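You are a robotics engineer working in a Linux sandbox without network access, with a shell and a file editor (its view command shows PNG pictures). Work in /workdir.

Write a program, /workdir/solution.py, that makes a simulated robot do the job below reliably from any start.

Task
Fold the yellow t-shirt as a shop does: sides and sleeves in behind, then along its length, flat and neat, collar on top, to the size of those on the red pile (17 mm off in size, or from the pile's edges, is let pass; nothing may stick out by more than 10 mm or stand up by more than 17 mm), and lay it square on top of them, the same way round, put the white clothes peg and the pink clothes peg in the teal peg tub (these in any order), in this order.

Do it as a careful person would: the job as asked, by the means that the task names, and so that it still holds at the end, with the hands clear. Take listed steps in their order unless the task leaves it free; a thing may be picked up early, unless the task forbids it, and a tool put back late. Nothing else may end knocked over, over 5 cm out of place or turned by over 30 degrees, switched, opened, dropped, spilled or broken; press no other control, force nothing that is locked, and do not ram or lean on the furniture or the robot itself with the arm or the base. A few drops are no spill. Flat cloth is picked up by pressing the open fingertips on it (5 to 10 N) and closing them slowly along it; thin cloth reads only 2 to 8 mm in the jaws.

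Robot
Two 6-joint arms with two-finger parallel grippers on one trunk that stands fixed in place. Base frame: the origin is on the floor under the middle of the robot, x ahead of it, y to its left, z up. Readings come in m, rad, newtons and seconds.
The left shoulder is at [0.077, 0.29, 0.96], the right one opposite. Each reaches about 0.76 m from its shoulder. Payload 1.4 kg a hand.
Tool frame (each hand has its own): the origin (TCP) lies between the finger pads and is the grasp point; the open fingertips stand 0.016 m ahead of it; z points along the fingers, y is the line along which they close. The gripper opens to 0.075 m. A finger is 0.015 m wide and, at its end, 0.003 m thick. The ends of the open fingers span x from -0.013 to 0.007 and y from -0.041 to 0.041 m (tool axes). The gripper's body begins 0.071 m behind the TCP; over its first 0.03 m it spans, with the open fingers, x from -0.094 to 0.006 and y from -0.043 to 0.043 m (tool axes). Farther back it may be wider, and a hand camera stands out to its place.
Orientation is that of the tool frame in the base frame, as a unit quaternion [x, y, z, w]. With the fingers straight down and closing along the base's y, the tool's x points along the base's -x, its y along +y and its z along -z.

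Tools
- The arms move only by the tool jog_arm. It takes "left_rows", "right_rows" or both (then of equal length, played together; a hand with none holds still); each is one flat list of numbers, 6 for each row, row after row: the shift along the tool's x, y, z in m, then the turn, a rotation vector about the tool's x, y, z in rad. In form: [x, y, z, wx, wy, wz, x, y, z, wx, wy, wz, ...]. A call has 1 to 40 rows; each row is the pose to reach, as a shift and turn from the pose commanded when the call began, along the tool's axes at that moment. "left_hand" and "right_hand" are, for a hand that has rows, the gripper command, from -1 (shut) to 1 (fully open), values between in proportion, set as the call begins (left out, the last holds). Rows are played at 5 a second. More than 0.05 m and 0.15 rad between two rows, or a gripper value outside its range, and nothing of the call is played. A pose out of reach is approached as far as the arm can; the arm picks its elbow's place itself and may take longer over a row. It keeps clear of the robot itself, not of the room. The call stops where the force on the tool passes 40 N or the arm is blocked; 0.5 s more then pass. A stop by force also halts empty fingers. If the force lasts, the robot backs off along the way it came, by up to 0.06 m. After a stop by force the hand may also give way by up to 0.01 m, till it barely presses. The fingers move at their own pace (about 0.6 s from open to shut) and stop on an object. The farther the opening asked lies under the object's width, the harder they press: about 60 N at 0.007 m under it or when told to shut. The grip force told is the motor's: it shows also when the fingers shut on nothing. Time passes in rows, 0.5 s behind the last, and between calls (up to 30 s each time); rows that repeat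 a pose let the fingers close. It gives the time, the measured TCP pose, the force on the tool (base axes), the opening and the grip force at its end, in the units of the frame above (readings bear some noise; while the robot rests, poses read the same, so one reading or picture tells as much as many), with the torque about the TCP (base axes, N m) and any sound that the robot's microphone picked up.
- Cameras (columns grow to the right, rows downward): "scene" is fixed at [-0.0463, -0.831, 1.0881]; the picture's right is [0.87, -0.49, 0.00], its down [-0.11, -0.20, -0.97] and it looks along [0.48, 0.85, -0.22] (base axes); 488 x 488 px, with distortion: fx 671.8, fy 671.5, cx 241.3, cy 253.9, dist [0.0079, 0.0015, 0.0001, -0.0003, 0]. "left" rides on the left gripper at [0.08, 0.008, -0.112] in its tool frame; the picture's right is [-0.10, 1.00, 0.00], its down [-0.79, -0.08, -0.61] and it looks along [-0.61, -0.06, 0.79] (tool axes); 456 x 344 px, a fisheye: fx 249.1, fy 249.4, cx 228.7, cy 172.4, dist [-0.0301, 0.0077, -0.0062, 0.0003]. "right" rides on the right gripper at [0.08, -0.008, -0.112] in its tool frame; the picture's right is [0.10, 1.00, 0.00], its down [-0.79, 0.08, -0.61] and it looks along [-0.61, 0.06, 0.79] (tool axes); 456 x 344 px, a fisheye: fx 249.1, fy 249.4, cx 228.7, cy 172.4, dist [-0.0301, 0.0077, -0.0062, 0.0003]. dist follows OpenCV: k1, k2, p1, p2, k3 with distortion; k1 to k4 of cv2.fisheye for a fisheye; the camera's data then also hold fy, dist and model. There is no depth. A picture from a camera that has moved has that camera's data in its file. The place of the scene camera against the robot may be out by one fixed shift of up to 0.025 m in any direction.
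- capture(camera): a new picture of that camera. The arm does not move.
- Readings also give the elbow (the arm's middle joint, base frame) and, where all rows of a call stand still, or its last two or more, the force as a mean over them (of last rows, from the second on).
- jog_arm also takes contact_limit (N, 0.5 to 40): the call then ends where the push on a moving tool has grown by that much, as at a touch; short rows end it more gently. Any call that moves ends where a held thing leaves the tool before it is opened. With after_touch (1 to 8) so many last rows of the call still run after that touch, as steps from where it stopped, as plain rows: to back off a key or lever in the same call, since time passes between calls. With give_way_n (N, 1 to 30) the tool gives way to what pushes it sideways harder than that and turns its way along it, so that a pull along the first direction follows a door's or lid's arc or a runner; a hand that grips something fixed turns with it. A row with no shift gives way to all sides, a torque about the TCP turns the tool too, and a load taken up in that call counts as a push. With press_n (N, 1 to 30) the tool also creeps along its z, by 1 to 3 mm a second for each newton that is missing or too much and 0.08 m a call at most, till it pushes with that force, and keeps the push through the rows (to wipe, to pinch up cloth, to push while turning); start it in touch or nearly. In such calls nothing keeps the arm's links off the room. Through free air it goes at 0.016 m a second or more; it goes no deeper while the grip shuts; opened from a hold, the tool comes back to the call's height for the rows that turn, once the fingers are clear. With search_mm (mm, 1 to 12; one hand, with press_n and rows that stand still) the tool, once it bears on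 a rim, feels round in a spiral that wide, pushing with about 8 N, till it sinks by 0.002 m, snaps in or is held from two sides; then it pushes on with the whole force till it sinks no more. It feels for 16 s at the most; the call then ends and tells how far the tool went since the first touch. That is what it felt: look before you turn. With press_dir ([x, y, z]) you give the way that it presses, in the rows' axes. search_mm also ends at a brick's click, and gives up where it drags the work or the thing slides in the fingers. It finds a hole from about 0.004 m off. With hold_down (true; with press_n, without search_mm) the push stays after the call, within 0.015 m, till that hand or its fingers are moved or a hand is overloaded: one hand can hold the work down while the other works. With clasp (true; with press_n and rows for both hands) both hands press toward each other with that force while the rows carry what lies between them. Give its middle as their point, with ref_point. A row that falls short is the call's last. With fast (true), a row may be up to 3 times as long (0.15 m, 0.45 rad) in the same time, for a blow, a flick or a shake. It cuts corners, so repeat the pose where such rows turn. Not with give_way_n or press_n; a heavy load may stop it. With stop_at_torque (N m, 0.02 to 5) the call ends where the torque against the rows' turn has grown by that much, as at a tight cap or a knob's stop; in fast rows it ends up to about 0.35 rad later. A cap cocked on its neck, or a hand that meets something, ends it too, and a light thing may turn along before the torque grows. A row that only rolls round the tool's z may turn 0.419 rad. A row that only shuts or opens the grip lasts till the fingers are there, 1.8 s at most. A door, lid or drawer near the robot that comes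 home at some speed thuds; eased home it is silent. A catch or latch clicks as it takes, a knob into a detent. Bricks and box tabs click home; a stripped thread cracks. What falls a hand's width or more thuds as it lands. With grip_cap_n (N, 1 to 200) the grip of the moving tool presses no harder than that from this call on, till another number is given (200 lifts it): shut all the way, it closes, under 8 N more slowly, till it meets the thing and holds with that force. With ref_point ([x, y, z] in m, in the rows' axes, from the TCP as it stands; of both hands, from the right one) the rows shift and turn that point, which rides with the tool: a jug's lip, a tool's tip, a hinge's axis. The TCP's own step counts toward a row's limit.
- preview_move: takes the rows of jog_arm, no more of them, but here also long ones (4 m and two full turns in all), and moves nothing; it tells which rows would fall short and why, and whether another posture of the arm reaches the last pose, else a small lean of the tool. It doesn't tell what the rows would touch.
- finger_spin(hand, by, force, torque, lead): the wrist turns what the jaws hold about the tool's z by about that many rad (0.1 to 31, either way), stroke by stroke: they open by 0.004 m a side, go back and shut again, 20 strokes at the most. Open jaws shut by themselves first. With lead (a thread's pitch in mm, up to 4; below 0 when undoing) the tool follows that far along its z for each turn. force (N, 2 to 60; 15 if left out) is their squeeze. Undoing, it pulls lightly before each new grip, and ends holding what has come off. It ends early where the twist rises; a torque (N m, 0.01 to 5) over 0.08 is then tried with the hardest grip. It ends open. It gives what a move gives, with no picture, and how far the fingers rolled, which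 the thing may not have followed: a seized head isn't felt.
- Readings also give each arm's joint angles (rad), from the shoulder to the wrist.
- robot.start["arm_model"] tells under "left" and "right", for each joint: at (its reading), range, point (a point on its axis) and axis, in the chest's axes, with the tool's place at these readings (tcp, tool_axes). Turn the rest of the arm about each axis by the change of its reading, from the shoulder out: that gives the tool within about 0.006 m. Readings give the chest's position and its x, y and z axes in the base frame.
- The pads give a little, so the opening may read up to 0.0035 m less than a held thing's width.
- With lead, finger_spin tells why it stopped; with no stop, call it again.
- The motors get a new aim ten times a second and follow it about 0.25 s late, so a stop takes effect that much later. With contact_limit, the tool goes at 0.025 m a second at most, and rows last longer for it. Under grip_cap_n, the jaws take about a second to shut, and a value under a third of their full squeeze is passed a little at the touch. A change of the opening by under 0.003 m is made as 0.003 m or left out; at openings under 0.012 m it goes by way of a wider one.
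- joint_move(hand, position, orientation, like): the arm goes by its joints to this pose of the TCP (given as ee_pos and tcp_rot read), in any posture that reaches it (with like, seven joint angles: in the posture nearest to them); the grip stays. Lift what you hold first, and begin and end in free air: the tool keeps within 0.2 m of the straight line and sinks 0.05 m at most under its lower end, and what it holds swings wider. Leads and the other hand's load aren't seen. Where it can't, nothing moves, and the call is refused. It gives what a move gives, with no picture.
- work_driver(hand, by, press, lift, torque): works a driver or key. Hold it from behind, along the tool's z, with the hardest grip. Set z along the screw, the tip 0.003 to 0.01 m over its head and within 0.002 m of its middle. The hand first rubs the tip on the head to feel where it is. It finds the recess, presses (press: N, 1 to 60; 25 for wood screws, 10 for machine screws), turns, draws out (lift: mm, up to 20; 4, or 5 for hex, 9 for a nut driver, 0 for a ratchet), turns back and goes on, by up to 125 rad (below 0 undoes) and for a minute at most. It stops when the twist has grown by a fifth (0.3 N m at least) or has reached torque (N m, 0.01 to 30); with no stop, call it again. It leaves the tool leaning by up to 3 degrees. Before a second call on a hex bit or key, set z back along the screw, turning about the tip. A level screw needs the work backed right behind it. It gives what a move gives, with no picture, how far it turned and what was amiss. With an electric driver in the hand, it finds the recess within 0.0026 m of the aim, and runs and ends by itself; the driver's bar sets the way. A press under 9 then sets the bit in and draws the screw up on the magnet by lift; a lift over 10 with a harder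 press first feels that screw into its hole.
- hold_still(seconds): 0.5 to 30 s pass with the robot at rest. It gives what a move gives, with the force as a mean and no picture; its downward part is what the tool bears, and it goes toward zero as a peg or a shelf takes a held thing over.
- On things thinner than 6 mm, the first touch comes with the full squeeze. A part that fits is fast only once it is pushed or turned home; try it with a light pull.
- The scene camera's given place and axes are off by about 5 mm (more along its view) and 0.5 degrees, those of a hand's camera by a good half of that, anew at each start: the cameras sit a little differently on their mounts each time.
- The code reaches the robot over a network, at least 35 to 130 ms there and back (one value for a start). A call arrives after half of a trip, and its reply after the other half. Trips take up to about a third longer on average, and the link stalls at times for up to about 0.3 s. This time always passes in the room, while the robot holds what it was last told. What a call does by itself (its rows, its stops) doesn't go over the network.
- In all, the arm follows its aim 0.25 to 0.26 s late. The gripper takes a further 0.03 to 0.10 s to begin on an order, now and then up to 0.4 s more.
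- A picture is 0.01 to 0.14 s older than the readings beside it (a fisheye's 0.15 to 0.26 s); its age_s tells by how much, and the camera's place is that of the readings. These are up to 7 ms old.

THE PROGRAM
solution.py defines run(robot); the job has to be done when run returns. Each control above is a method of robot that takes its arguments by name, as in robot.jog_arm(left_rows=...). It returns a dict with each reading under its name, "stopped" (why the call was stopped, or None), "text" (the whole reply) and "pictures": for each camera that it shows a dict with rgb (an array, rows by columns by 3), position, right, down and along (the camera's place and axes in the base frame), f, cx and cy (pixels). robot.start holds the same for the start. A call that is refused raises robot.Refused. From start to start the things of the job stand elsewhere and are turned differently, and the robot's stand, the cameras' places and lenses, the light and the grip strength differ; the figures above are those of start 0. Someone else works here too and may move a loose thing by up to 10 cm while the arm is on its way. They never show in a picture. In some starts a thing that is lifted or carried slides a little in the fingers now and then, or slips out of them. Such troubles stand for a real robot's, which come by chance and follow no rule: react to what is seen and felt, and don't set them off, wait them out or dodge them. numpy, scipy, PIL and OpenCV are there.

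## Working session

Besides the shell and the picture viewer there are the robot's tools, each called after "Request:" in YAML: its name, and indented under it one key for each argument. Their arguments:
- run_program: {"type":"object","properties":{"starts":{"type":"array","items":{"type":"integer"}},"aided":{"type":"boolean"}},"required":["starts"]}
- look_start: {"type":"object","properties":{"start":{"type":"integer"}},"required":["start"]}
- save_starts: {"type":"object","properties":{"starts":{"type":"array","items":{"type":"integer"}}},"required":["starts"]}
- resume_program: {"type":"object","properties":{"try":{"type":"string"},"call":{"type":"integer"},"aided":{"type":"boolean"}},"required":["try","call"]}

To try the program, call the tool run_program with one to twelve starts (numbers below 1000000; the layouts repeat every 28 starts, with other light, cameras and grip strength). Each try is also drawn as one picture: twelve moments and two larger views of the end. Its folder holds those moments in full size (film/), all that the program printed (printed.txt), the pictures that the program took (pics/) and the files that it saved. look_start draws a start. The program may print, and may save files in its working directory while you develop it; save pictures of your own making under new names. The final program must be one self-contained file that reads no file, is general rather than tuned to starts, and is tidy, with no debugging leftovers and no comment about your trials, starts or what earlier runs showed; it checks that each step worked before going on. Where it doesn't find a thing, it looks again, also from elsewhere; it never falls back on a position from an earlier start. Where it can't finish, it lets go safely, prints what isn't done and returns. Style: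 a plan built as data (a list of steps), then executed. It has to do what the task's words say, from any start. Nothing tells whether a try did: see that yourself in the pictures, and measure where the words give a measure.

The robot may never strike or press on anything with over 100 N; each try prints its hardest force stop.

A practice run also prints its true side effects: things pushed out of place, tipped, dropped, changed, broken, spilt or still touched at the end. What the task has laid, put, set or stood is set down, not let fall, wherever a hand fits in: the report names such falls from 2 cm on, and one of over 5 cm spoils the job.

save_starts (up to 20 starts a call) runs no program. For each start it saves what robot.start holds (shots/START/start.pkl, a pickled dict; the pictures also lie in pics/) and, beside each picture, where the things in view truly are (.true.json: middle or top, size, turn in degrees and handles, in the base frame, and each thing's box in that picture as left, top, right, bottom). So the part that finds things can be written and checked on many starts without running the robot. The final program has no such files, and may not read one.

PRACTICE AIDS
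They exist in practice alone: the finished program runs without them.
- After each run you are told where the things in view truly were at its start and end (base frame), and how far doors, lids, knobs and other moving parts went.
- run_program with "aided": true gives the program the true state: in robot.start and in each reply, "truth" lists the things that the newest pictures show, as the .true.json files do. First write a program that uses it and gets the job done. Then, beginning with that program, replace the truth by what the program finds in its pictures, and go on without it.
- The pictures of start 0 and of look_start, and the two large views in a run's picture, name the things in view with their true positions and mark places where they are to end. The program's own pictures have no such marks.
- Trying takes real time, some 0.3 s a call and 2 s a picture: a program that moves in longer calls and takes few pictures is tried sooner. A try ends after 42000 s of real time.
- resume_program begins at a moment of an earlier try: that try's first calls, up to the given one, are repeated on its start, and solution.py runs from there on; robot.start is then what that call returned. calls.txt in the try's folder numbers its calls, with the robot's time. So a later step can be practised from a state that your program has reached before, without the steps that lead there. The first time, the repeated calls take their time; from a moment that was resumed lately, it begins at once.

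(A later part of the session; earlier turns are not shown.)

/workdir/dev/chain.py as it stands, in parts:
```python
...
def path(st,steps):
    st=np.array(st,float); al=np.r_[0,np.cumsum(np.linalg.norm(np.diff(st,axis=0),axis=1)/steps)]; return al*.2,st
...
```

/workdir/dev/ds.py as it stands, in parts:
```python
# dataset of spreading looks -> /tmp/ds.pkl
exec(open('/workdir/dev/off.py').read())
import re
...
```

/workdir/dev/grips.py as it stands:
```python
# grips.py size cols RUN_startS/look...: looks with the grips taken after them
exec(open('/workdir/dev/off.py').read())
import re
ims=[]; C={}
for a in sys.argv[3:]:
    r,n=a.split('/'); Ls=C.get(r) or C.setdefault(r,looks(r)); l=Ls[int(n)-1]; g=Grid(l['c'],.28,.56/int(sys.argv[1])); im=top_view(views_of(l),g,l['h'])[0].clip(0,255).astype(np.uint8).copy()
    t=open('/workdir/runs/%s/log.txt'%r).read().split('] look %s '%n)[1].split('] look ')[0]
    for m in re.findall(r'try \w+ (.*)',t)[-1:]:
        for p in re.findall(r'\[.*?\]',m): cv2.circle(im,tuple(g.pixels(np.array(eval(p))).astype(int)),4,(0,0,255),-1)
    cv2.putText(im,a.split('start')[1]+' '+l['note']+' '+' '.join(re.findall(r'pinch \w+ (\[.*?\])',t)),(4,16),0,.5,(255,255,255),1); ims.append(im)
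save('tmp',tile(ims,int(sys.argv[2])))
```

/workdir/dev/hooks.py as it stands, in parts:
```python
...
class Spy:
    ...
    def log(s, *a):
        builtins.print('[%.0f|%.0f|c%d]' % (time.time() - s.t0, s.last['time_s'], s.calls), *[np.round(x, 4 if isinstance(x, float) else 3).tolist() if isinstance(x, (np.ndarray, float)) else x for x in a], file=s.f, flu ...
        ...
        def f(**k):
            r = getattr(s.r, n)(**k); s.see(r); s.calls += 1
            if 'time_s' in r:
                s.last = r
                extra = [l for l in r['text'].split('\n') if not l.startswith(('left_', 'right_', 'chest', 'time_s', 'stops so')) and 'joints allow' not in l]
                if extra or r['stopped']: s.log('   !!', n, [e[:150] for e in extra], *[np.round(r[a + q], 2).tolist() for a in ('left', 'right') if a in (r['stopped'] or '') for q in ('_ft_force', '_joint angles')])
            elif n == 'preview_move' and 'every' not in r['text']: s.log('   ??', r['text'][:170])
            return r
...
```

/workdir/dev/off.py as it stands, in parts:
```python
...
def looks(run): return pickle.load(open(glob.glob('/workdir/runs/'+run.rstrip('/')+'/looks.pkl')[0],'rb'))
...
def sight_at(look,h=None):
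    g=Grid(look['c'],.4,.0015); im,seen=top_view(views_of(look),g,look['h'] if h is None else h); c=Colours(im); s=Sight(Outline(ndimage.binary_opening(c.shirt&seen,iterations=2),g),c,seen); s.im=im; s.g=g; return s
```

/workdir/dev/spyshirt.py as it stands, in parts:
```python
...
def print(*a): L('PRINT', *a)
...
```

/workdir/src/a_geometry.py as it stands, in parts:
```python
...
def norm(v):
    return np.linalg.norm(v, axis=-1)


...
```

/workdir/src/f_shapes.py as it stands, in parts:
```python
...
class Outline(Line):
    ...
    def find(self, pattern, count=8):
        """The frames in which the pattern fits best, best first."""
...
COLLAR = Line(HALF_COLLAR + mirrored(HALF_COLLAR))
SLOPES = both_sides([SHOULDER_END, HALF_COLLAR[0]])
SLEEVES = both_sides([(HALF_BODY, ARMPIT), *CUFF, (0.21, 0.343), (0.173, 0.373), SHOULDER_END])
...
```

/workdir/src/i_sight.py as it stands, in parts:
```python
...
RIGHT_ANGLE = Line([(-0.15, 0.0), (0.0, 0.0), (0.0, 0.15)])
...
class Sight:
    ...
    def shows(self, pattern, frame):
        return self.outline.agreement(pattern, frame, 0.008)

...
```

View /workdir/pics/tmp.png

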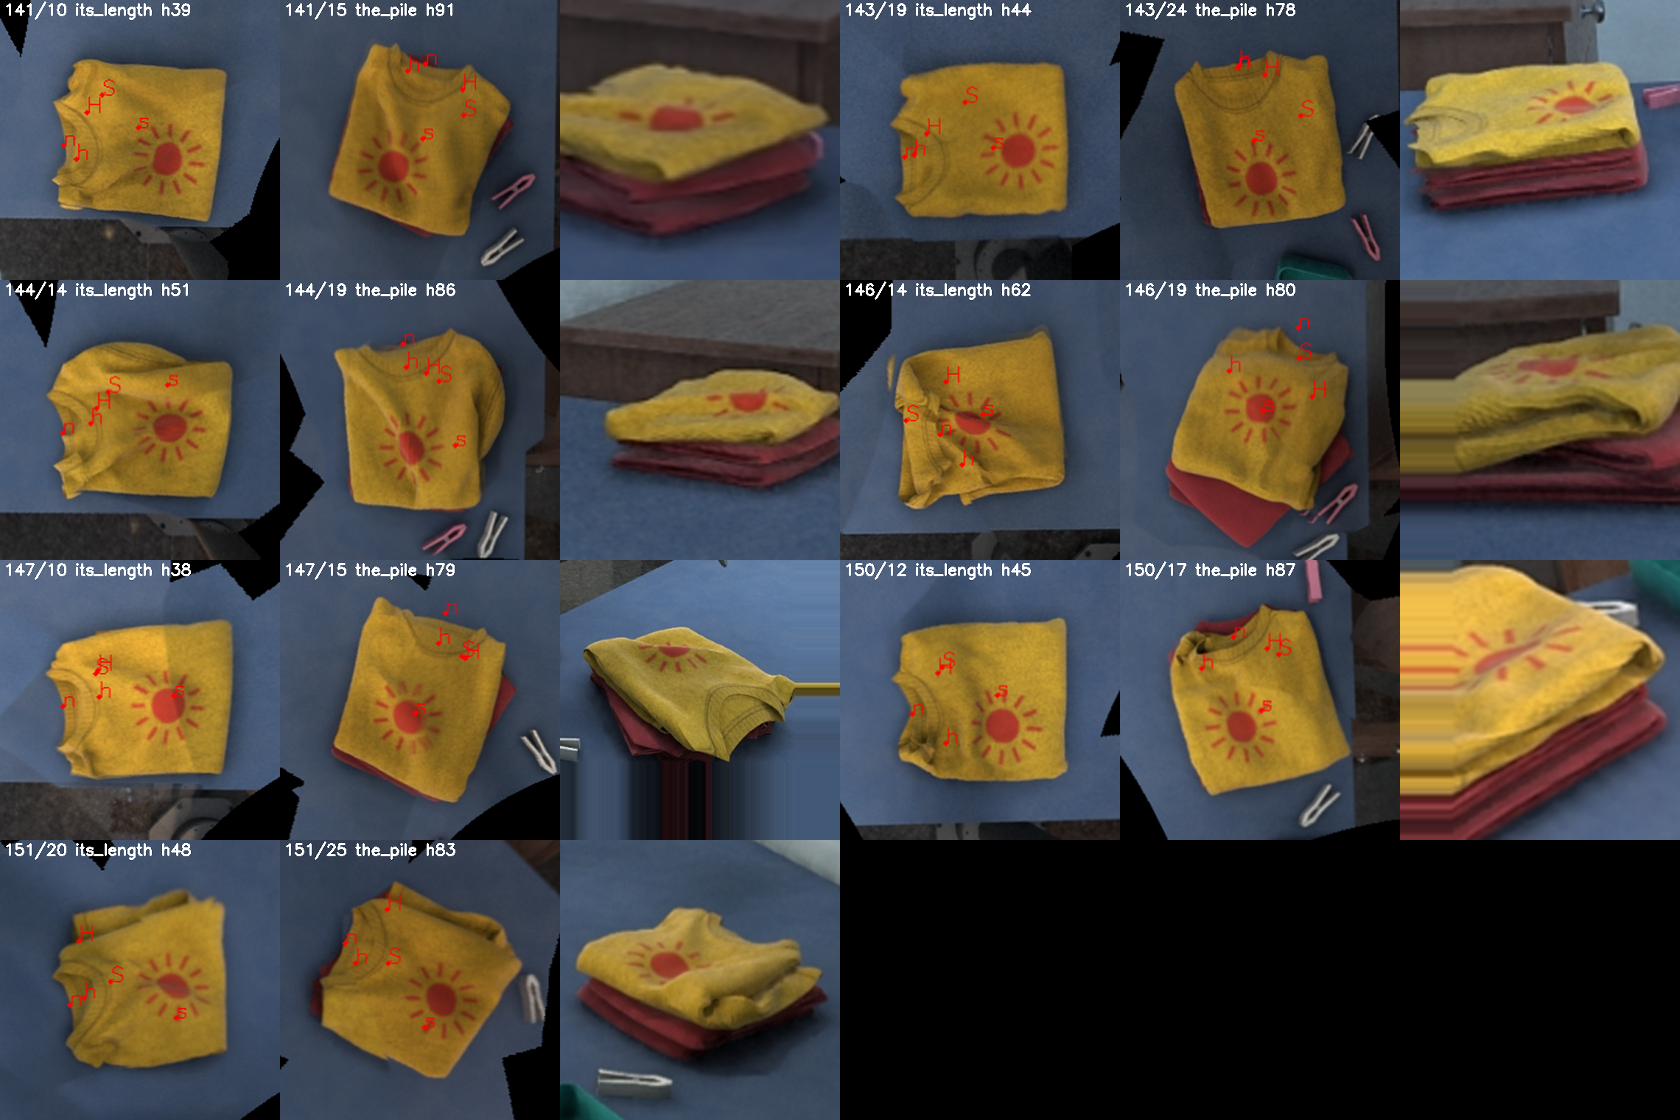

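```bash
cd /workdir && for s in 141 143 144 147 150; do echo == $s; sed -n '/STEP lay it on the pile/,/RESULT/p' runs/047_start$s/log.txt | grep -E 'seen|haul|RESULT' | cut -d' ' -f2- | sed 's/, /,/g; s/cost.*from/from/; s/  */ /g' | awk '/haul/{print $3,$7,$8,$9,$10,$11,$12,$13; next}{printf "%s | ", $0}' | tail -n +2; echo; done; cat dev/mock2.py
```

```text
== 141
0.17 tw [0.0,-0.41] expect [-15,57] 0.635 end [66,-53]
True seen [-30,49] 0.432 hold [93,-37] hand [70,54] 0.509 | 0.37 tw [-0.3,-0.17] expect [-5,24] 0.216 end [93,-38]
True seen [-4,43] 0.254 hold [86,-59] hand [94,7] 0.531 | 0.33 tw [-0.05,0.06] expect [-4,16] 0.067 end [87,-59]
True seen [5,17] 0.114 hold [74,-62] hand [86,-36] 0.559 | 0.33 tw [0.12,0.08] expect [2,5] 0.03 end [76,-63]
True seen [4,6] 0.044 hold [71,-64] hand [78,-55] 0.473 | 0.33 tw [0.11,0.09] expect [3,-1] 0.006 end [75,-64]
 RESULT [183,212] [14,-1] -0.018 over r,c,l,f [22,-8,-12,-5] | 
== 143
0.08 tw [0.0,-0.22] expect [-35,69] 0.489 end [68,-58]
True seen [-48,74] 0.507 hold [76,-70] hand [52,50] 0.445 | 0.06 tw [-0.14,-0.08] expect [-15,32] 0.179 end [77,-70]
True seen [-7,38] 0.127 hold [72,-71] hand [73,-24] 0.249 | 0.12 tw [-0.0,0.11] expect [-5,20] 0.031 end [73,-70]
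True seen [-3,16] 0.04 hold [68,-68] hand [68,-49] 0.326 | 0.12 tw [0.17,0.13] expect [0,8] 0.015 end [70,-67]
True seen [2,2] 0.006 hold [67,-61] hand [69,-59] 0.317 |  RESULT [189,217] [-2,2] 0.026 over r,c,l,f [0,-4,10,-7] | 
== 144
0.16 tw [0.0,-0.27] expect [-17,60] 0.582 end [67,-61]
True seen [-20,45] 0.577 hold [78,-50] hand [72,46] 0.576 | 0.17 tw [-0.18,-0.24] expect [5,21] 0.295 end [78,-50]
True seen [-2,43] 0.33 hold [75,-76] hand [94,-4] 0.295 | 0.13 tw [-0.17,0.04] expect [-2,15] 0.085 end [76,-76]
True seen [9,6] 0.083 hold [65,-67] hand [79,-55] 0.318 | 0.13 tw [0.11,0.08] expect [8,1] 0.048 end [73,-70]
True seen [9,1] 0.049 hold [64,-66] hand [76,-63] 0.296 |  RESULT [199,220] [14,-2] 0.034 over r,c,l,f [22,2,7,-1] | 
== 147
0.16 tw [0.0,-0.3] expect [-4,49] 0.492 end [67,-62]
True seen [-11,36] 0.41 hold [83,-47] hand [84,26] 0.497 | 0.24 tw [-0.16,-0.21] expect [1,20] 0.259 end [83,-48]
True seen [-3,31] 0.264 hold [84,-59] hand [94,-4] 0.369 | 0.24 tw [-0.14,-0.06] expect [-2,13] 0.092 end [85,-59]
True seen [3,13] 0.118 hold [78,-60] hand [87,-38] 0.345 | 0.24 tw [-0.01,-0.01] expect [1,4] 0.04 end [79,-61]
True seen [2,8] 0.079 hold [75,-68] hand [81,-54] 0.315 | 0.24 tw [0.01,0.0] expect [1,-2] 0.009 end [77,-68]
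 RESULT [185,214] [5,2] -0.036 over r,c,l,f [4,-5,-1,-1] | 
== 150
0.16 tw [0.0,-0.13] expect [-32,60] 0.291 end [72,-57]
True seen [-43,67] 0.223 hold [85,-61] hand [54,26] 0.419 | 0.22 tw [-0.04,0.02] expect [-22,35] 0.095 end [85,-61]
True seen [-20,41] 0.093 hold [82,-67] hand [69,-18] 0.403 | 0.23 tw [0.08,0.09] expect [-9,18] 0.022 end [83,-67]
True seen [-9,21] 0.118 hold [75,-78] hand [75,-47] 0.402 | 0.23 tw [0.05,0.02] expect [-3,6] 0.038 end [75,-78]
True seen [-3,4] 0.049 hold [75,-77] hand [75,-69] 0.36 | 0.23 tw [0.08,0.07] expect [-1,-2] 0.03 end [76,-77]
 RESULT [195,218] [0,-8] 0.018 over r,c,l,f [8,-10,4,3] | 
# plans of the climb: python3 dev/mock2.py scenes...
exec(open('/workdir/dev/mock.py').read().split("if __name__")[0])
IMS=[]
for n in map(int,sys.argv[1:]):
    sc=scene_of(n); rig=sc.rig; hands=Hands(rig,sc); f=Frame(*pickle.load(open('/workdir/dev/scene/p%d.pk'%n,'rb')))
    for p in PEGS: sc.things.pop(p,None)
    G=Grid((.5,.1),.5,.0032); IM=draw_scene(sc,G); cv2.putText(IM,str(n),(5,20),0,.7,(255,255,255),2); IMS.append(IM)
    H=[]; t=time.time()
    def opts():
        hs=sorted([Haul(sc,a,f,FOLDED*SQUARE[1]+WEDGE_INSET,ALONG+k) for k in (.15,-.1,-.35) for a in rig.arms],key=lambda h:h.cost-4*h.entry+3*h.arm.sign)
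        for h in hs: H.append(h); LOG.append('%.2f/%.0f'%(h.entry-ALONG,h.cost)); yield h.ways()
    c=hands.plan(opts(),WEDGE); h=H[-1]; print(n,fr(f),' '.join(LOG),'%.1fs'%(time.time()-t),end=' '); LOG.clear()
    if c:
        hands.take(c); a=c.arms[0]; hold=np.array([.08,-.058]); p=a.aimed_pose()[0][:2]; f2=Frame(Frame(p,f.turn+.15)(-hold),f.turn+.15)
        h=Haul(sc,a,f2,hold,wrap(angle_of(a.aimed_pose()[1][:,2])-f2.turn)); t=time.time(); c=Course(h.ways(),sc.blocks())
        z=np.array([forward(a.base,q+a.joint_error(q))[1][:,2] for q in c.tracks[a]])
        print('| fault %.1f step %.2f'%(c.fault,abs(np.diff(c.tracks[a],axis=0,prepend=a.aim[None])).max()),'yaw off %.2f'%abs(wrap(angle_of(z.T)-c.ways[0].closing)).max(),'dip %.2f'%-z[:,2].min(),'twist %.2f'%(h.pointings-h.turns-h.entry)[12],'end',(sc.pile.local(h.expected.origin)*1000).round(),'%.2f'%wrap(h.expected.turn-sc.pile.turn),end='')
    print()
    for i in (0,8,16,24): draw(Frame(h.places[i],h.turns[i])(RECT-h.hold),(255,255,0))
    cv2.polylines(IM,[G.pixels(h.places).round().astype(np.int32)],False,(0,255,255))
save('tmp',tile(IMS,5))
```

```bash
cd /workdir && python3 dev/grips.py 250 7 $(for i in $(seq 1 14); do echo 047_start143/$i; done) $(for i in $(seq 1 14); do echo 047_start149/$i; done)
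```

```text
(no output)
```

View /workdir/pics/tmp.png

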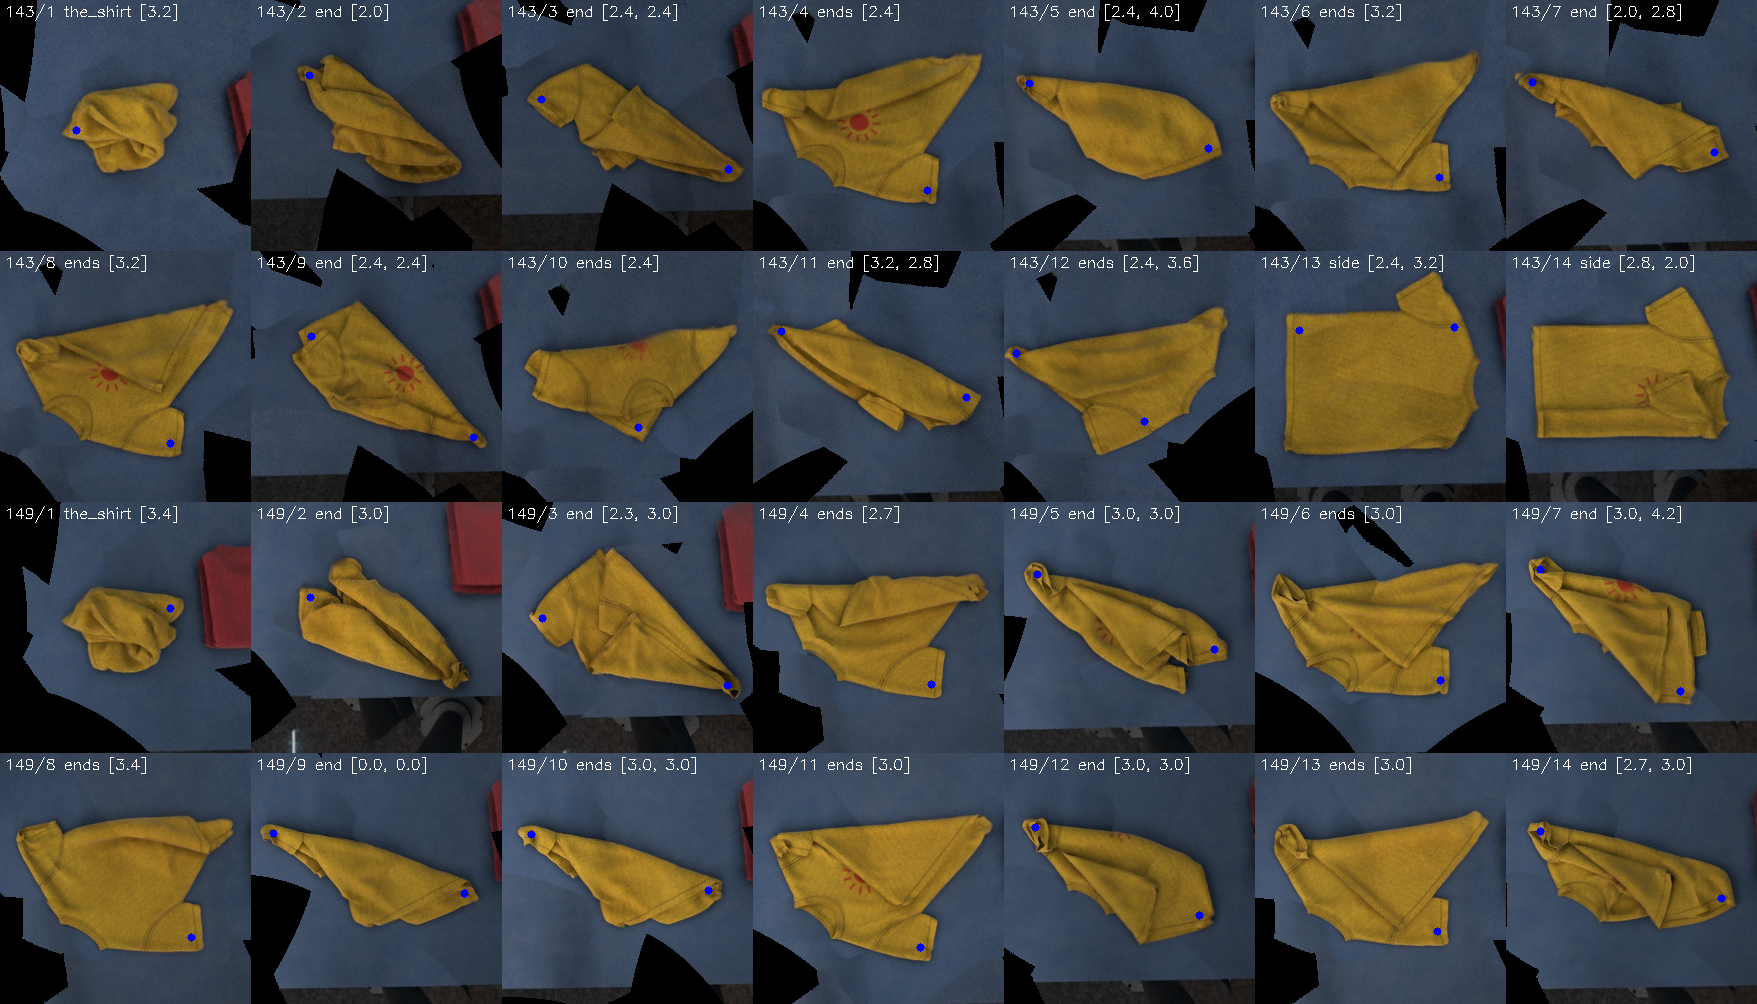

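```bash
cd /workdir && cat dev/ds.py; cat > /tmp/a.py <<'E'
exec(open('/workdir/dev/off.py').read())
import re
out=[]
for r in sorted(glob.glob('/workdir/runs/04[67]_*')):
    t=open(r+'/log.txt').read(); LK=None
    for n,part in enumerate(t.split('] look ')[1:],1):
        m=re.findall(r'try (\w+) (.*)',part)
        if m and m[-1][0]=='end' and not part.split()[1] in('the_shirt','end'):
            try: LK=LK or looks(os.path.basename(r))
            except Exception: break
            k=LK[n-1]
            if k['K'] is None: continue
            S=sight_at(k); p=np.array(eval(m[-1][1])); d=norm(k['K'][:4,:2]-p)
            sc=max([S.shows(RIGHT_ANGLE,f) for f in S.outline.find(RIGHT_ANGLE) if norm(f.origin-p)<.06],default=0)
            sl=max([S.shows(COLLAR+SLOPES[s]+SLEEVES[s],f) for s in (1,-1) for f in S.outline.find(COLLAR+SLOPES[s]+SLEEVES[s],4) if norm(f(s*.225,.3)-p)<.06],default=0)
            out.append('%s/%d %s%d %.2f %.2f'%(r.split('start')[1],n,'hHsS'[d.argmin()],d.min()*1000,sc,sl))
print(' | '.join(out))
E
python3 /tmp/a.py; cat src/f_shapes.py
```

```text
# dataset of spreading looks -> /tmp/ds.pkl
exec(open('/workdir/dev/off.py').read())
import re
def dataset(runs=('044','045')):
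    if os.path.exists('/tmp/ds.pkl'): return pickle.load(open('/tmp/ds.pkl','rb'))
    D=[]
    for r in sorted(sum((glob.glob('/workdir/runs/%s_*'%x) for x in runs),[])):
        try: LK=looks(os.path.basename(r))
        except Exception: continue
        t=open(r+'/log.txt').read()
        for i,k in enumerate(LK):
            if k['note'] not in('end','ends','side','hem','first_side') or k['K'] is None: continue
            s=sight_at(k); m=re.findall(r'lay (\[.*?\]) (\S+)',t[:t.index('] look %d '%(i+1))])
            s.im=cv2.imencode('.jpg',s.im.clip(0,255).astype(np.uint8))[1]; s.outline.mask=None
            D.append(dict(id='%s/%d'%(r.split('start')[-1],i+1),st=int(r.split('start')[-1]),note=k['note'],K=k['K'],s=s,pose=s.pose(),laid=Frame(eval(m[-1][0]),float(m[-1][1]))))
    pickle.dump(D,open('/tmp/ds.pkl','wb')); return D
def pic(d,marks=(),text='',sz=200):
    s=d['s']; im=cv2.imdecode(s.im,1); g=s.g
    for p in d['K'][:2]: cv2.circle(im,tuple(g.pixels(p).astype(int)),5,(255,0,0),-1)
    for a,b,col in marks: cv2.line(im,tuple(g.pixels(a).astype(int)),tuple(g.pixels(b).astype(int)),col,3); cv2.circle(im,tuple(g.pixels(a).astype(int)),7,col,-1)
    o=s.outline; im=cv2.resize(cv2.getRectSubPix(im,(380,380),tuple(g.pixels((o.points.min(0)+o.points.max(0))/2).tolist())),(sz,sz),interpolation=cv2.INTER_AREA)
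    cv2.putText(im,d['id']+' '+text,(2,12),0,.42,(255,255,255),1); return im
if __name__=='__main__' and len(sys.argv)>1: print(len(dataset(sys.argv[1:])))
112/16 h18 0.75 0.48 | 112/18 s33 0.71 0.50 | 112/24 S28 0.00 0.00 | 113/4 H17 0.95 0.63 | 113/6 H20 0.64 0.00 | 113/8 S18 0.66 0.49 | 113/10 H19 0.00 0.00 | 113/12 S68 0.00 0.56 | 113/14 H33 0.68 0.59 | 113/16 S114 0.72 0.00 | 113/18 H67 0.00 0.00 | 113/20 s163 0.75 0.00 | 114/16 h15 0.85 0.68 | 114/32 s79 0.70 0.48 | 117/8 s20 0.84 0.87 | 117/11 h16 0.75 0.53 | 117/13 s28 0.74 0.47 | 117/15 h24 0.00 0.00 | 117/17 h24 0.00 0.00 | 117/19 h22 0.59 0.00 | 118/8 s120 0.94 0.64 | 118/15 s82 0.00 0.00 | 118/19 s28 0.80 0.00 | 118/21 h16 0.00 0.48 | 119/12 s112 0.87 0.61 | 119/18 S22 0.00 0.00 | 119/22 S70 0.00 0.00 | 123/7 s14 0.81 0.93 | 123/21 s136 0.73 0.54 | 127/9 H16 0.94 0.66 | 127/11 S27 0.60 0.69 | 127/14 h14 0.64 0.70 | 127/16 s65 0.75 0.00 | 127/22 s18 0.77 0.86 | 128/16 s87 0.00 0.48 | 128/19 h8 0.00 0.00 | 128/25 S27 0.84 0.82 | 130/6 h40 0.78 0.65 | 130/9 h3 0.77 0.65 | 130/11 h18 0.00 0.53 | 130/13 h27 0.62 0.00 | 130/15 h40 0.66 0.00 | 130/18 h2 0.88 0.64 | 131/10 S153 0.94 0.59 | 131/12 h39 0.00 0.60 | 131/14 S89 0.65 0.00 | 131/16 H107 0.70 0.60 | 131/18 S72 0.00 0.00 | 131/20 H122 0.58 0.57 | 136/7 S68 0.00 0.00 | 136/9 H12 0.00 0.55 | 136/11 H69 0.98 0.60 | 136/13 S92 0.74 0.00 | 136/15 h38 0.72 0.52 | 136/17 s47 0.69 0.64 | 136/21 h71 0.59 0.59 | 140/16 H98 0.97 0.63 | 141/16 H42 0.66 0.71 | 142/5 S93 0.00 0.00 | 142/9 S27 0.79 0.83 | 143/4 S30 0.82 0.90 | 143/6 s35 0.83 0.89 | 143/8 S31 0.82 0.90 | 143/10 h34 0.83 0.49 | 146/4 S18 0.00 0.67 | 146/19 H116 0.92 0.51 | 149/4 s30 0.85 0.89 | 149/6 S29 0.82 0.92 | 149/8 s34 0.83 0.91 | 149/11 S28 0.82 0.91 | 149/13 s33 0.86 0.91 | 151/5 s26 0.80 0.90 | 153/9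 s23 0.87 0.82
# ---------------------------------------------------------------- outlines and patterns

class Line:
    """Evenly spaced points along a line, with the normals to its right."""

    def __init__(self, corners, step=0.004):
        corners = np.asarray(corners, float)
        along = np.r_[0, np.cumsum(norm(np.diff(corners, axis=0)))]
        marks = np.linspace(0, along[-1], max(int(along[-1] / step), 1) + 1)
        knots = np.array([np.interp(marks, along, column) for column in corners.T]).T
        self.points, self.normals = (knots[1:] + knots[:-1]) / 2, unit(np.diff(knots, axis=0))[:, ::-1] * [1, -1]

    def __add__(self, other):
        joined = copy.copy(self)
        joined.points, joined.normals = np.r_[self.points, other.points], np.r_[self.normals, other.normals]
        return joined

    def part(self, chosen, frame):
        """The chosen points, as they lie in this frame."""
        line = copy.copy(self)
        line.points, line.normals = frame.local(self.points[chosen]), self.normals[chosen] @ frame.axes.T
        return line

    def widened(self, by):
        return self.points + by * self.normals


class Frame:
    """Where a pattern lies on the table, or many such places at once."""

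    def __init__(self, origin, turn):
        self.origin, self.turn = np.asarray(origin, float), turn
        self.across, self.up = self.axes = np.array([heading(turn).T, heading(turn + np.pi / 2).T])

    def __call__(self, *local):
        local = np.squeeze(local)
        return self.origin + local[..., :1] * self.across + local[..., 1:] * self.up

    def __getitem__(self, index):
        return Frame(self.origin[index], self.turn[index])

    def local(self, places):
        return (places - self.origin) @ self.axes.T


class Outline(Line):
    """The rim of the largest patch of a mask."""

    def __init__(self, mask, grid):
        contours = cv2.findContours(mask.astype(np.uint8), cv2.RETR_EXTERNAL, cv2.CHAIN_APPROX_NONE)[0]
        contour = max(contours, key=cv2.contourArea)
        self.grid, self.area = grid, cv2.contourArea(contour) * grid.cell**2
        self.mask = cv2.drawContours(np.zeros(mask.shape, np.uint8), [contour], 0, 1, -1)
        rim = ndimage.gaussian_filter1d(grid.places(contour[:, 0]), 0.002 / grid.cell, axis=0, mode="wrap")
        super().__init__(np.r_[rim, rim[:1]], 0.002)
        self.normals = unit(ndimage.gaussian_filter1d(self.normals, 1.5, axis=0, mode="wrap"))
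        self.points += self.normals * grid.cell / 2
        self.centre = centroid(self.points)
        self.tree = cKDTree(np.c_[self.points, 0.008 * self.normals])

    def misses(self, pattern, frame):
        """For each point of the placed pattern, how far off the rim is in place and direction, and its index."""
        return self.tree.query(np.c_[frame(pattern.points), 0.008 * pattern.normals @ frame.axes])

    def agreement(self, pattern, frame, tolerance=0.005):
        return np.exp(-0.5 * (self.misses(pattern, frame)[0] / tolerance)**2).mean()

    def refine(self, pattern, frame, reach=0.015, tolerance=0.004):
        for scale in np.geomspace(reach, tolerance, 8):
            misses, nearest = self.misses(pattern, frame)
            points, normals = frame(pattern.points), pattern.normals @ frame.axes
            pivot = points.mean(0)
            rows = np.c_[normals, (left_of((points - pivot).T).T * normals).sum(1)]
            weighted = rows.T / (1 + (misses / scale)**2)**2
            step = np.linalg.solve(weighted @ rows + np.diag([0.3, 0.3, 0.003]),
                                   weighted @ ((self.points[nearest] - points) * normals).sum(1))
            frame = Frame(pivot + step[:2] + rot_z(step[2])[:2, :2] @ (frame.origin - pivot), frame.turn + step[2])
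        return frame

    def find(self, pattern, count=8):
        """The frames in which the pattern fits best, best first."""
        points, normals, peaks = self.points[::2], self.normals[::2], []
        pivot = pattern.points.mean(0)
        for turn in np.arange(0, 2 * np.pi, 0.1):
            frame = Frame((0, 0), turn)
            i, j = np.nonzero(normals @ (pattern.normals @ frame.axes).T > 0.95)
            votes, xs, ys = np.histogram2d(*(points[i] - frame(pattern.points - pivot)[j] - self.centre).T,
                                           np.arange(-0.4, 0.4, 0.008))
            votes = cv2.GaussianBlur(votes, (0, 0), 1)
            x, y = np.unravel_index(votes.argmax(), votes.shape)
            peaks.append((votes.max(), Frame(self.centre + [xs[x] + 0.004, ys[y] + 0.004] - frame(pivot), turn)))
        frames = [self.refine(pattern, frame) for _, frame in sorted(peaks, key=lambda peak: -peak[0])[:count]]
        return sorted(frames, key=lambda frame: -self.agreement(pattern, frame))


def mirrored(corners):
    return [(-x, y) for x, y in corners[::-1]]


def both_sides(corners):
    return {1: Line(corners), -1: Line(mirrored(corners))}


# The flat shirt: x runs across it and y up from the middle of its hem.
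HALF_BODY, ARMPIT, NECK_PEAK = 0.159, 0.258, (0.051, 0.437)
SHOULDER_END, CUFF = (0.137, 0.394), [(0.195, 0.240), (0.240, 0.311)]
HALF_COLLAR = [(0.075, 0.421), (0.060, 0.427), NECK_PEAK, (0.036, 0.429), (0.02, 0.425), (0.0, 0.423)]
COLLAR = Line(HALF_COLLAR + mirrored(HALF_COLLAR))
SLOPES = both_sides([SHOULDER_END, HALF_COLLAR[0]])
SLEEVES = both_sides([(HALF_BODY, ARMPIT), *CUFF, (0.21, 0.343), (0.173, 0.373), SHOULDER_END])
SIDES = both_sides([(HALF_BODY, 0.0), (HALF_BODY, ARMPIT - 0.02)])
HEMS = both_sides([(0.0, 0.0), (HALF_BODY, 0.0)])
YOKE = COLLAR + SLOPES[1] + SLOPES[-1]
BODY = YOKE + SIDES[1] + SIDES[-1] + HEMS[1] + HEMS[-1]


class Packet:
    """The rectangle that a folded shirt fills, from its outline and roughly its turn."""

    def __init__(self, outline, turn):
        for _ in range(4):
            askew = wrap(angle_of(outline.normals.T) - turn, np.pi / 2)
            straight = (abs(askew) < 0.25) & (Frame(outline.centre, turn).local(outline.points)[:, 1] < 0.07)
            turn += askew[straight].sum() / (straight.sum() + 1)
        frame = Frame(outline.centre, turn)
        x, y = frame.local(outline.points).T
        left, right = (np.median(x[(abs(y) < 0.06) & (side * x > 0)]) for side in (-1, 1))
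        fold, top = np.median(y[(abs(x) < 0.05) & (y < 0)]), (y[x < 0].max() + y[x > 0].max()) / 2
        self.frame = Frame(frame((left + right) / 2, (fold + top) / 2), turn)
        self.size, self.outline = np.array([right - left, top - fold]), outline
```

```bash
cd /workdir && cat src/m_pegs.py; grep -n -E -A7 'STEP (move|put) the pink' runs/047_start150/log.txt | cut -c1-150; tail -n 8 runs/047_start150/log.txt | cut -c1-150
```

```text
# ---------------------------------------------------------------- the pegs

PEG_GRASP = Grasp(0.045, 0.0, 0.006, 0.03)


class Pegs:
    """Moves the clothes pegs out of the shirt's way, and later into their tub."""

    def __init__(self, rig, scene, hands):
        self.rig, self.scene, self.hands = rig, scene, hands

    @staticmethod
    def ways(arm, peg, place, turn, height):
        closing = peg.turn + np.pi / 2
        swing = arm.bearing(place) - arm.bearing(peg.centre)
        final = closing + swing + wrap(turn - peg.turn - swing, np.pi)
        stops = ((peg.centre, 0.0, closing, 0.06), (peg.centre, 0.08, closing, 0.3), (place, 0.08, final, 0.15),
                 (place, height, final, 0.1))
        return ways_through({arm: [station(*stop, tilt=0.4) for stop in stops]}, np.array([0.02, 0.035, 0.013]))

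    def shift(self, name, options, may_lower=lambda view: True):
        """Takes the peg along the first of the ways that can be followed; True if it was set down at its end."""
        hands = self.hands
        course = hands.plan(options, PEG_GRASP, name)
        if course is None:
            raise Trouble(f"the {name} is out of reach")
        if not hands.take(course):
            return False
        arm, places = course.arms[0], course.ways[0].places
        overhead = np.flatnonzero(norm(places[:, :2] - places[-1, :2]) < 0.001)[0]
        arrived = hands.follow(course, overhead) and may_lower(self.rig.snap(arm)) and hands.follow(course)
        if not arrived and arm.width > HOLDS_CLOTH:
            hands.advance(course, HOLD_ROW)
        self.scene.survey.places[name] = arm.pose()[0][:2]
        hands.let_go([arm], PEG_GRASP.release)
        return arrived

    def intrusion(self, places):
        """How far these places lie within the part of the table that the shirt needs."""
        along = left_of(heading(self.scene.survey.table[0]))
        return (places - self.scene.pile.origin) @ along

    def parking(self, name, peg):
        """Ways to free spots beside the pile or the tub."""
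        scene = self.scene
        spots = scene.spots(0.01, np.arange(0, np.pi, 0.2))
        spots = spots[(self.intrusion(spots.origin) < 0.2) & (scene.survey.margin(spots.origin) > 0.03)]
        rim = ((-0.04, 0), (0.04, 0), (0, -0.035), (0, 0.035), (0, 0), *itertools.product((-0.03, 0.03), (-0.015, 0.015)))
        room = np.min([scene.room(spots(x, y), name) for x, y in rim], 0)
        cost = worry(-self.intrusion(spots.origin), 0.04) + worry(room - 0.012, 0.008)
        for arm in self.rig.by_distance(scene.things["tub"].centre):
            reach = arm.spare_pinch(spots.origin, spots.turn + np.pi / 2, 0.0)
            costs = np.where((room > 0.004) & (reach > 0), cost + worry(reach - 0.02, 0.01), np.inf)
            for _ in range(4):
                if np.isfinite(costs).any():
                    spot = spots[costs.argmin()]
                    costs[(norm(spots.origin - spot.origin) < 0.03) & (abs(spots.turn - spot.turn) < 0.7)] = np.inf
                    yield self.ways(arm, peg, spot.origin, spot.turn, 0.002)

    def clear_away(self, name):
        """Lays the peg down where the shirt will not sweep over it."""
        moved = False
        for _ in range(5):
            peg = self.scene.locate(name)
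            if self.intrusion(peg.centre) < (0.1 if moved else 0.0):
                return
            moved = self.shift(name, self.parking(name, peg))
        raise Trouble(f"the {name} could not be moved aside")

    def contents(self, tub):
        """Where in the tub the pegs that it holds are seen."""
        grid = Grid(tub.centre, 0.07, 0.001)
        view = next(self.rig.look_round(self.rig.by_distance(tub.centre)[0], disc(tub.centre, 0.07), 1))
        colours, places = Colours(rectify(view, grid, 0.015)[0]), grid.all_places()
        found = {name: places[colours.in_tub[name] & (tub.gap(places) < -0.004)] for name in PEGS}
        return {name: seen.mean(0) for name, seen in found.items() if len(seen) > 150}

    def into_tub(self, peg, tub, contents):
        """Ways into the emptier half of the tub, the deepest first."""
        inside = Frame(tub.centre, tub.turn)
        half = inside(0.0, -np.copysign(0.01, sum(inside.local(place)[1] for place in contents.values())))
        for height in (0.01, 0.02, 0.035, 0.05):
            for arm in self.rig.by_distance(tub.centre):
                nearer = inside(np.clip(inside.local(arm.base[:2]), [-0.012, -0.008], [0.012, 0.008]))
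                for place in (half, nearer):
                    yield self.ways(arm, peg, place, tub.turn, height)

    def tub_is_below(self, view):
        tub = self.scene.things["tub"]
        around = on_plane(disc(tub.centre, 0.06), 0.03)
        at = np.clip(view.pixels(around[tub.gap(around[:, :2]) < 0]), 0, [455, 343]).astype(int)[:, ::-1]
        seen = clear_pixels(view.arm.side, False)[tuple(at.T)]
        return seen.sum() < 8 or Colours(view.image()).table[tuple(at[seen].T)].mean() < 0.3

    def put_in_tub(self, name):
        for _ in range(6):
            tub = self.scene.locate("tub")
            contents = self.contents(tub)
            if name in contents:
                del self.scene.things[name]
                return
            self.shift(name, self.into_tub(self.scene.locate(name), tub, contents), self.tub_is_below)
        raise Trouble(f"the {name} could not be put into the tub")


14:[118|131|c113] STEP move the pink peg aside
15-[119|132|c115]   at pink peg [0.277, -0.085] -0.25
16-[121|134|c116]   course r 38 54 0.4 
17-[125|141|c121]   pinch True [18.3] [[-3.0, 0.0, -1.0]]
18-[130|145|c122]   follow True [18.3] [[0.0, 4.0, 75.0]]
19-[132|147|c124]   follow True [18.3] [[3.0, 1.0, 15.0]]
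20-[132|147|c124]   open from [18.3]
21-[137|152|c128]   at pink peg [0.684, -0.319] 0.1
--
158:[2039|568|c371] STEP put the pink peg in the tub
159-[2040|569|c373]   at tub [0.283, -0.305] -1.51
160-[2046|576|c379]   at pink peg [0.624, -0.175] -1.36
161-[2047|578|c380]   course r 34 351 5.8 r:gap1@13=6 r:level@11=5 r:elbow@11=5
162-[2047|578|c380]   course r 34 352 5.8 r:gap1@13=6 r:level@11=5 r:elbow@11=5
163-[2048|578|c380]   course l 34 1982 14.3 l:lean@11=14 l:pz@12=11 l:gap2@13=10
164-[2048|578|c380]   course l 34 1969 14.3 l:lean@11=14 l:pz@12=11 l:gap2@13=10
165-[2048|578|c380]   course r 33 351 5.8 r:gap1@13=6 r:level@11=5 r:elbow@11=5
[2050|578|c380]   course l 32 1973 14.3 l:lean@11=14 l:pz@12=11 l:gap2@13=10
[2050|578|c380]   course l 33 1977 14.3 l:lean@11=14 l:pz@12=11 l:gap2@13=10
[2050|578|c380]   course r 31 351 5.8 r:gap1@13=6 r:level@11=5 r:elbow@11=5
[2050|578|c380]   course r 31 351 5.8 r:gap1@13=6 r:level@11=5 r:elbow@11=5
[2051|578|c380]   course l 31 1972 14.3 l:lean@11=14 l:pz@12=11 l:gap2@13=10
[2051|578|c380]   course l 31 1960 14.3 l:lean@11=14 l:pz@12=11 l:gap2@13=10
[2051|578|c380] PRINT put the pink peg in the tub: the pink peg is out of reach
[2051|578|c380] PRINT Not done: put the pink peg in the tub
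```

```bash
cd /workdir && grep -h -B2 -A1 '!!' runs/047_start151/log.txt runs/047_start142/log.txt | cut -c1-250 | head -40
```

```text
[1864|516|c341]   course lr 43 397 2.4 
[1918|523|c346]   pinch True [1.8, 4.2] [[5.0, -4.0, 6.0], [2.0, -1.0, 6.0]]
[1958|526|c347]    !! jog_arm ['right hand out of reach, approached as far as the arm can: row 13 (row 13: the arm would meet the other arm; short by 0.002 m and 0.07 rad)']
[1966|527|c348]    !! jog_arm ['left hand out of reach, approached as far as the arm can: row 1 (row 1: the arm would meet the other arm; short by 0.007 m and 0.227 rad)', 'right hand out of reach, approached as far as the arm can: row 1 (row 1: the 
[1974|528|c349]    !! jog_arm ['left hand out of reach, approached as far as the arm can: row 1 (row 1: the arm would meet the other arm; short by 0.007 m and 0.227 rad)', 'right hand out of reach, approached as far as the arm can: row 1 (row 1: the 
[1974|528|c349]   follow False [1.8, 3.8] [[49.0, -360.0, 69.0], [46.0, -302.0, 67.0]]
[1983|528|c350]    !! jog_arm ['left hand out of reach, approached as far as the arm can: row 1 (row 1: the arm would meet the other arm; short by 0.007 m and 0.227 rad)', 'right hand out of reach, approached as far as the arm can: row 1 (row 1: the 
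[1991|529|c351]    !! jog_arm ['left hand out of reach, approached as far as the arm can: row 1 (row 1: the arm would meet the other arm; short by 0.008 m and 0.227 rad)', 'right hand out of reach, approached as far as the arm can: row 1 (row 1: the 
[1999|530|c352]    !! jog_arm ['left hand out of reach, approached as far as the arm can: row 1 (row 1: the arm would meet the other arm; short by 0.006 m and 0.227 rad)', 'right hand out of reach, approached as far as the arm can: row 1 (row 1: the 
[1999|530|c352]   open from [1.8, 3.8]
--
[635|256|c186]   lay [0.55, 0.562] 2.4
[636|256|c186]   course rl 52 290 4.9 l:gap5@11=5 l:gap3@11=5 l:gap2@12=3
[639|260|c188]    !! jog_arm ["stopped in row 8 (left hand): the arm was blocked (arm near the robot's body); the commanded pose is now the measured one"] [-2.3, -1.2, -1.2] [-0.61, 0.45, 0.0, 2.0, 1.14, 1.76, 0.22]
[639|260|c188]   open from [36.0, 36.0]
[641|264|c191]   RECOVER right
[642|265|c192]    !! jog_arm ['left hand out of reach, approached as far as the arm can: row 1 (row 1: joint 4 at its end (1 is at the shoulder); short by 0.004 m and 0.0 rad)']
[642|266|c193]   RECOVER left
```

```bash
cd /workdir && sed -n '/^class Colours/,$p' src/b_camera.py; sed -n '/^def find_landmarks/,/^class/p' src/d_survey.py; sed -n 1,12p src/d_survey.py
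```

```text
class Colours:
    """Masks of the things' colours in a white-balanced image."""

    def __init__(self, image):
        self.smooth = cv2.GaussianBlur(image, (0, 0), 0.7) + 4
        red = np.log(self.smooth[..., 0] / self.smooth[..., 1])
        blue = np.log(self.smooth[..., 2] / self.smooth[..., 1])
        light = self.smooth.mean(2)
        self.table = (blue - red > 0.3) & (blue > 0.12) & (red < -0.08) & (red > -0.42) & (light > 30)
        level = np.median(light[self.table]) if self.table.any() else 110
        self.shirt = (blue < -0.4) & (red > 0.02) & (red < 0.12 - 0.26 * blue)
        self.print = (blue < -0.3) & (red > 0.17 - 0.26 * blue)
        self.things = {"white peg": (light > 1.3 * level) & (abs(red) < 0.13) & (abs(blue) < 0.15),
                       "pink peg": (red > 0.12) & (blue > 0.08),
                       "tub": red < -0.55,
                       "pile": (red > 0.27) & (blue > -0.04)}
        self.in_tub = {"white peg": (light > level) & (abs(red) < 0.16) & (abs(blue + 0.04) < 0.15), "pink peg": red > 0.2}


class View:
    """A hand camera's picture, placed by the arm's present calibration."""

    def __init__(self, arm, rgb):
        self.arm, self.rgb, self.lens = arm, rgb, arm.lens
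        self.q, self.way, self.shut = arm.read.copy(), arm.way.copy(), arm.width < 0.03
        self.nudge = np.zeros(6)
        self.place()

    def place(self):
        position, axes = self.arm.camera_at(self.q, self.way)
        self.position, self.axes = position + self.nudge[:3], rot_of(self.nudge[3:]) @ axes

    def clear(self):
        return clear_pixels(self.arm.side, self.shut)

    def image(self):
        """The picture, white-balanced on the grey body of the gripper."""
        grey = self.rgb[305:, 180:280].reshape(-1, 3).mean(0) + 4
        return (self.rgb * np.clip(grey[1] / grey, 0.87, 1.15)).astype(np.float32)

    def pixels(self, points):
        return self.lens.pixels((points - self.position) @ self.axes)

    def ground(self, pixels, height=0.0):
        rays = self.lens.rays(pixels) @ self.axes.T
        reach = (TABLE + height - self.position[2]) / np.minimum(rays[..., 2], -1e-3)
        return self.position[:2] + rays[..., :2] * reach[..., None]


class Grid:
    """A square raster on the table, seen from above: x runs up its rows and y to the left."""

    def __init__(self, centre, half, cell):
        self.centre, self.cell, self.size = np.asarray(centre, float)[:2], cell, 2 * int(half / cell) + 1

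    def places(self, pixels):
        return self.centre - (np.asarray(pixels, float)[..., ::-1] - self.size // 2) * self.cell

    def pixels(self, places):
        return ((self.centre - np.asarray(places)[..., :2]) / self.cell + self.size // 2)[..., ::-1]

    def all_places(self):
        return self.places(np.stack(np.meshgrid(np.arange(self.size), np.arange(self.size)), -1))

    def sample(self, raster, places):
        at = np.clip(np.round(self.pixels(places)).astype(int), 0, self.size - 1)
        return raster[at[..., 1], at[..., 0]]


def rectify(view, grid, height):
    """A view laid out on the grid, and how good it is at each place."""
    points = on_plane(grid.all_places(), height)
    at = view.pixels(points).astype(np.float32)
    inside = np.minimum(cv2.distanceTransform(view.clear().astype(np.uint8), cv2.DIST_L2, 3) / 10, 1)
    offset = view.position - points
    quality = cv2.remap(inside, at, None, cv2.INTER_LINEAR) * offset[..., 2]**2 / norm(offset)**3
    return cv2.remap(view.image(), at, None, cv2.INTER_CUBIC).clip(0), quality


def top_view(views, grid, height):
    """The views merged on the grid with their exposures matched, and where any of them sees."""
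    merged, weights = np.zeros((grid.size, grid.size, 3)), np.zeros((grid.size, grid.size))
    for view in views:
        image, quality = rectify(view, grid, height)
        shared = (quality > 0.3) & (weights > 0.3**10)
        if shared.sum() > 200:
            image *= np.median(merged[shared].sum(1) / (image[shared].sum(1) + 1))
        weights += quality**10
        merged += (image - merged) * (quality**10 / (weights + 1e-40))[..., None]
    return merged.astype(np.float32), weights > 1e-20


def find_landmarks(view, colours, strictness=1.0):
    """Outlines, on the table, of the things that this view shows whole."""
    clear, found = view.clear(), {}
    for name, (height, least, most, surround, _) in LANDMARKS.items():
        mask = cv2.morphologyEx(colours.things[name].astype(np.uint8), cv2.MORPH_CLOSE, np.ones((5, 5)))
        for contour in sorted(cv2.findContours(mask, cv2.RETR_EXTERNAL, cv2.CHAIN_APPROX_NONE)[0], key=len):
            pixels = contour[:, 0]
            if len(pixels) < 25 or not clear[pixels[:, 1], pixels[:, 0]].all():
                continue
            outline = cv2.convexHull(view.ground(pixels, height).astype(np.float32))[:, 0]
            if not least < cv2.contourArea(outline) < most or norm(outline.mean(0) - [0.5, 0.0]) > 0.7:
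                continue
            body = cv2.fillConvexPoly(np.zeros_like(mask), cv2.convexHull(contour), 1)
            ring = cv2.dilate(body, np.ones((13, 13))) > cv2.dilate(body, np.ones((7, 7)))
            if colours.table[ring].mean() > surround * strictness:
                found[name] = outline
    return found


def centroid(outline):
    m = cv2.moments(np.float32(outline) * 1000)
    return np.array([m["m10"], m["m01"]]) / m["m00"] / 1000


def find_table_edge(view, colours):
    """Pixels on the rim of the table."""
    labels, _ = ndimage.label(ndimage.binary_opening(colours.table, iterations=2))
    table = ((np.bincount(labels.ravel()) > 1500)[labels] & (labels > 0)).astype(np.uint8)
    if not table.any():
        return np.zeros((0, 2))
    pixels = np.vstack([c[:, 0] for c in cv2.findContours(table, cv2.RETR_EXTERNAL, cv2.CHAIN_APPROX_NONE)[0]])
    places = view.ground(pixels)
    far = norm(places - view.position[:2])
    hull = cv2.convexHull(places[far < max(1.5, far.min() + 0.1)].astype(np.float32))
    things = colours.shirt | colours.things["tub"] | colours.things["pile"]
    usable = view.clear() & (cv2.dilate(things.astype(np.uint8), np.ones((11, 11))) == 0)
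    kept = np.flatnonzero((far < 0.9) & usable[pixels[:, 1], pixels[:, 0]])[::6]
    pixels = pixels[[i for i in kept if cv2.pointPolygonTest(hull, places[i].tolist(), True) < 0.012]]
    if not len(pixels):
        return np.zeros((0, 2))
    slope = np.stack(np.gradient(cv2.GaussianBlur(table.astype(np.float32), (0, 0), 3))[::-1], -1)
    normals, steps = unit(slope[pixels[:, 1], pixels[:, 0]]), np.arange(-4, 4.1, 0.5)
    across = (pixels[:, None] + normals[:, None] * steps[:, None]).astype(np.float32)
    profile = cv2.remap(colours.smooth, across, None, cv2.INTER_LINEAR, borderMode=cv2.BORDER_REPLICATE)
    change = (np.diff(profile, axis=1)**2).sum(2)**2 + 1e-9
    return pixels + normals * (change @ (steps[1:] - 0.25) / change.sum(1))[:, None]


class Survey:
# ---------------------------------------------------------------- survey and calibration

# name: height of its middle, least and greatest area seen from above, share of table around it, weight
LANDMARKS = {"white peg": (0.0115, 4e-4, 3e-3, 0.7, 1.0), "pink peg": (0.0075, 4e-4, 3e-3, 0.7, 1.0),
             "tub": (0.023, 5e-3, 2.5e-2, 0.4, 0.5), "pile": (0.021, 3e-2, 8e-2, 0.4, 0.3)}


def find_landmarks(view, colours, strictness=1.0):
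    """Outlines, on the table, of the things that this view shows whole."""
    clear, found = view.clear(), {}
    for name, (height, least, most, surround, _) in LANDMARKS.items():
        mask = cv2.morphologyEx(colours.things[name].astype(np.uint8), cv2.MORPH_CLOSE, np.ones((5, 5)))
```

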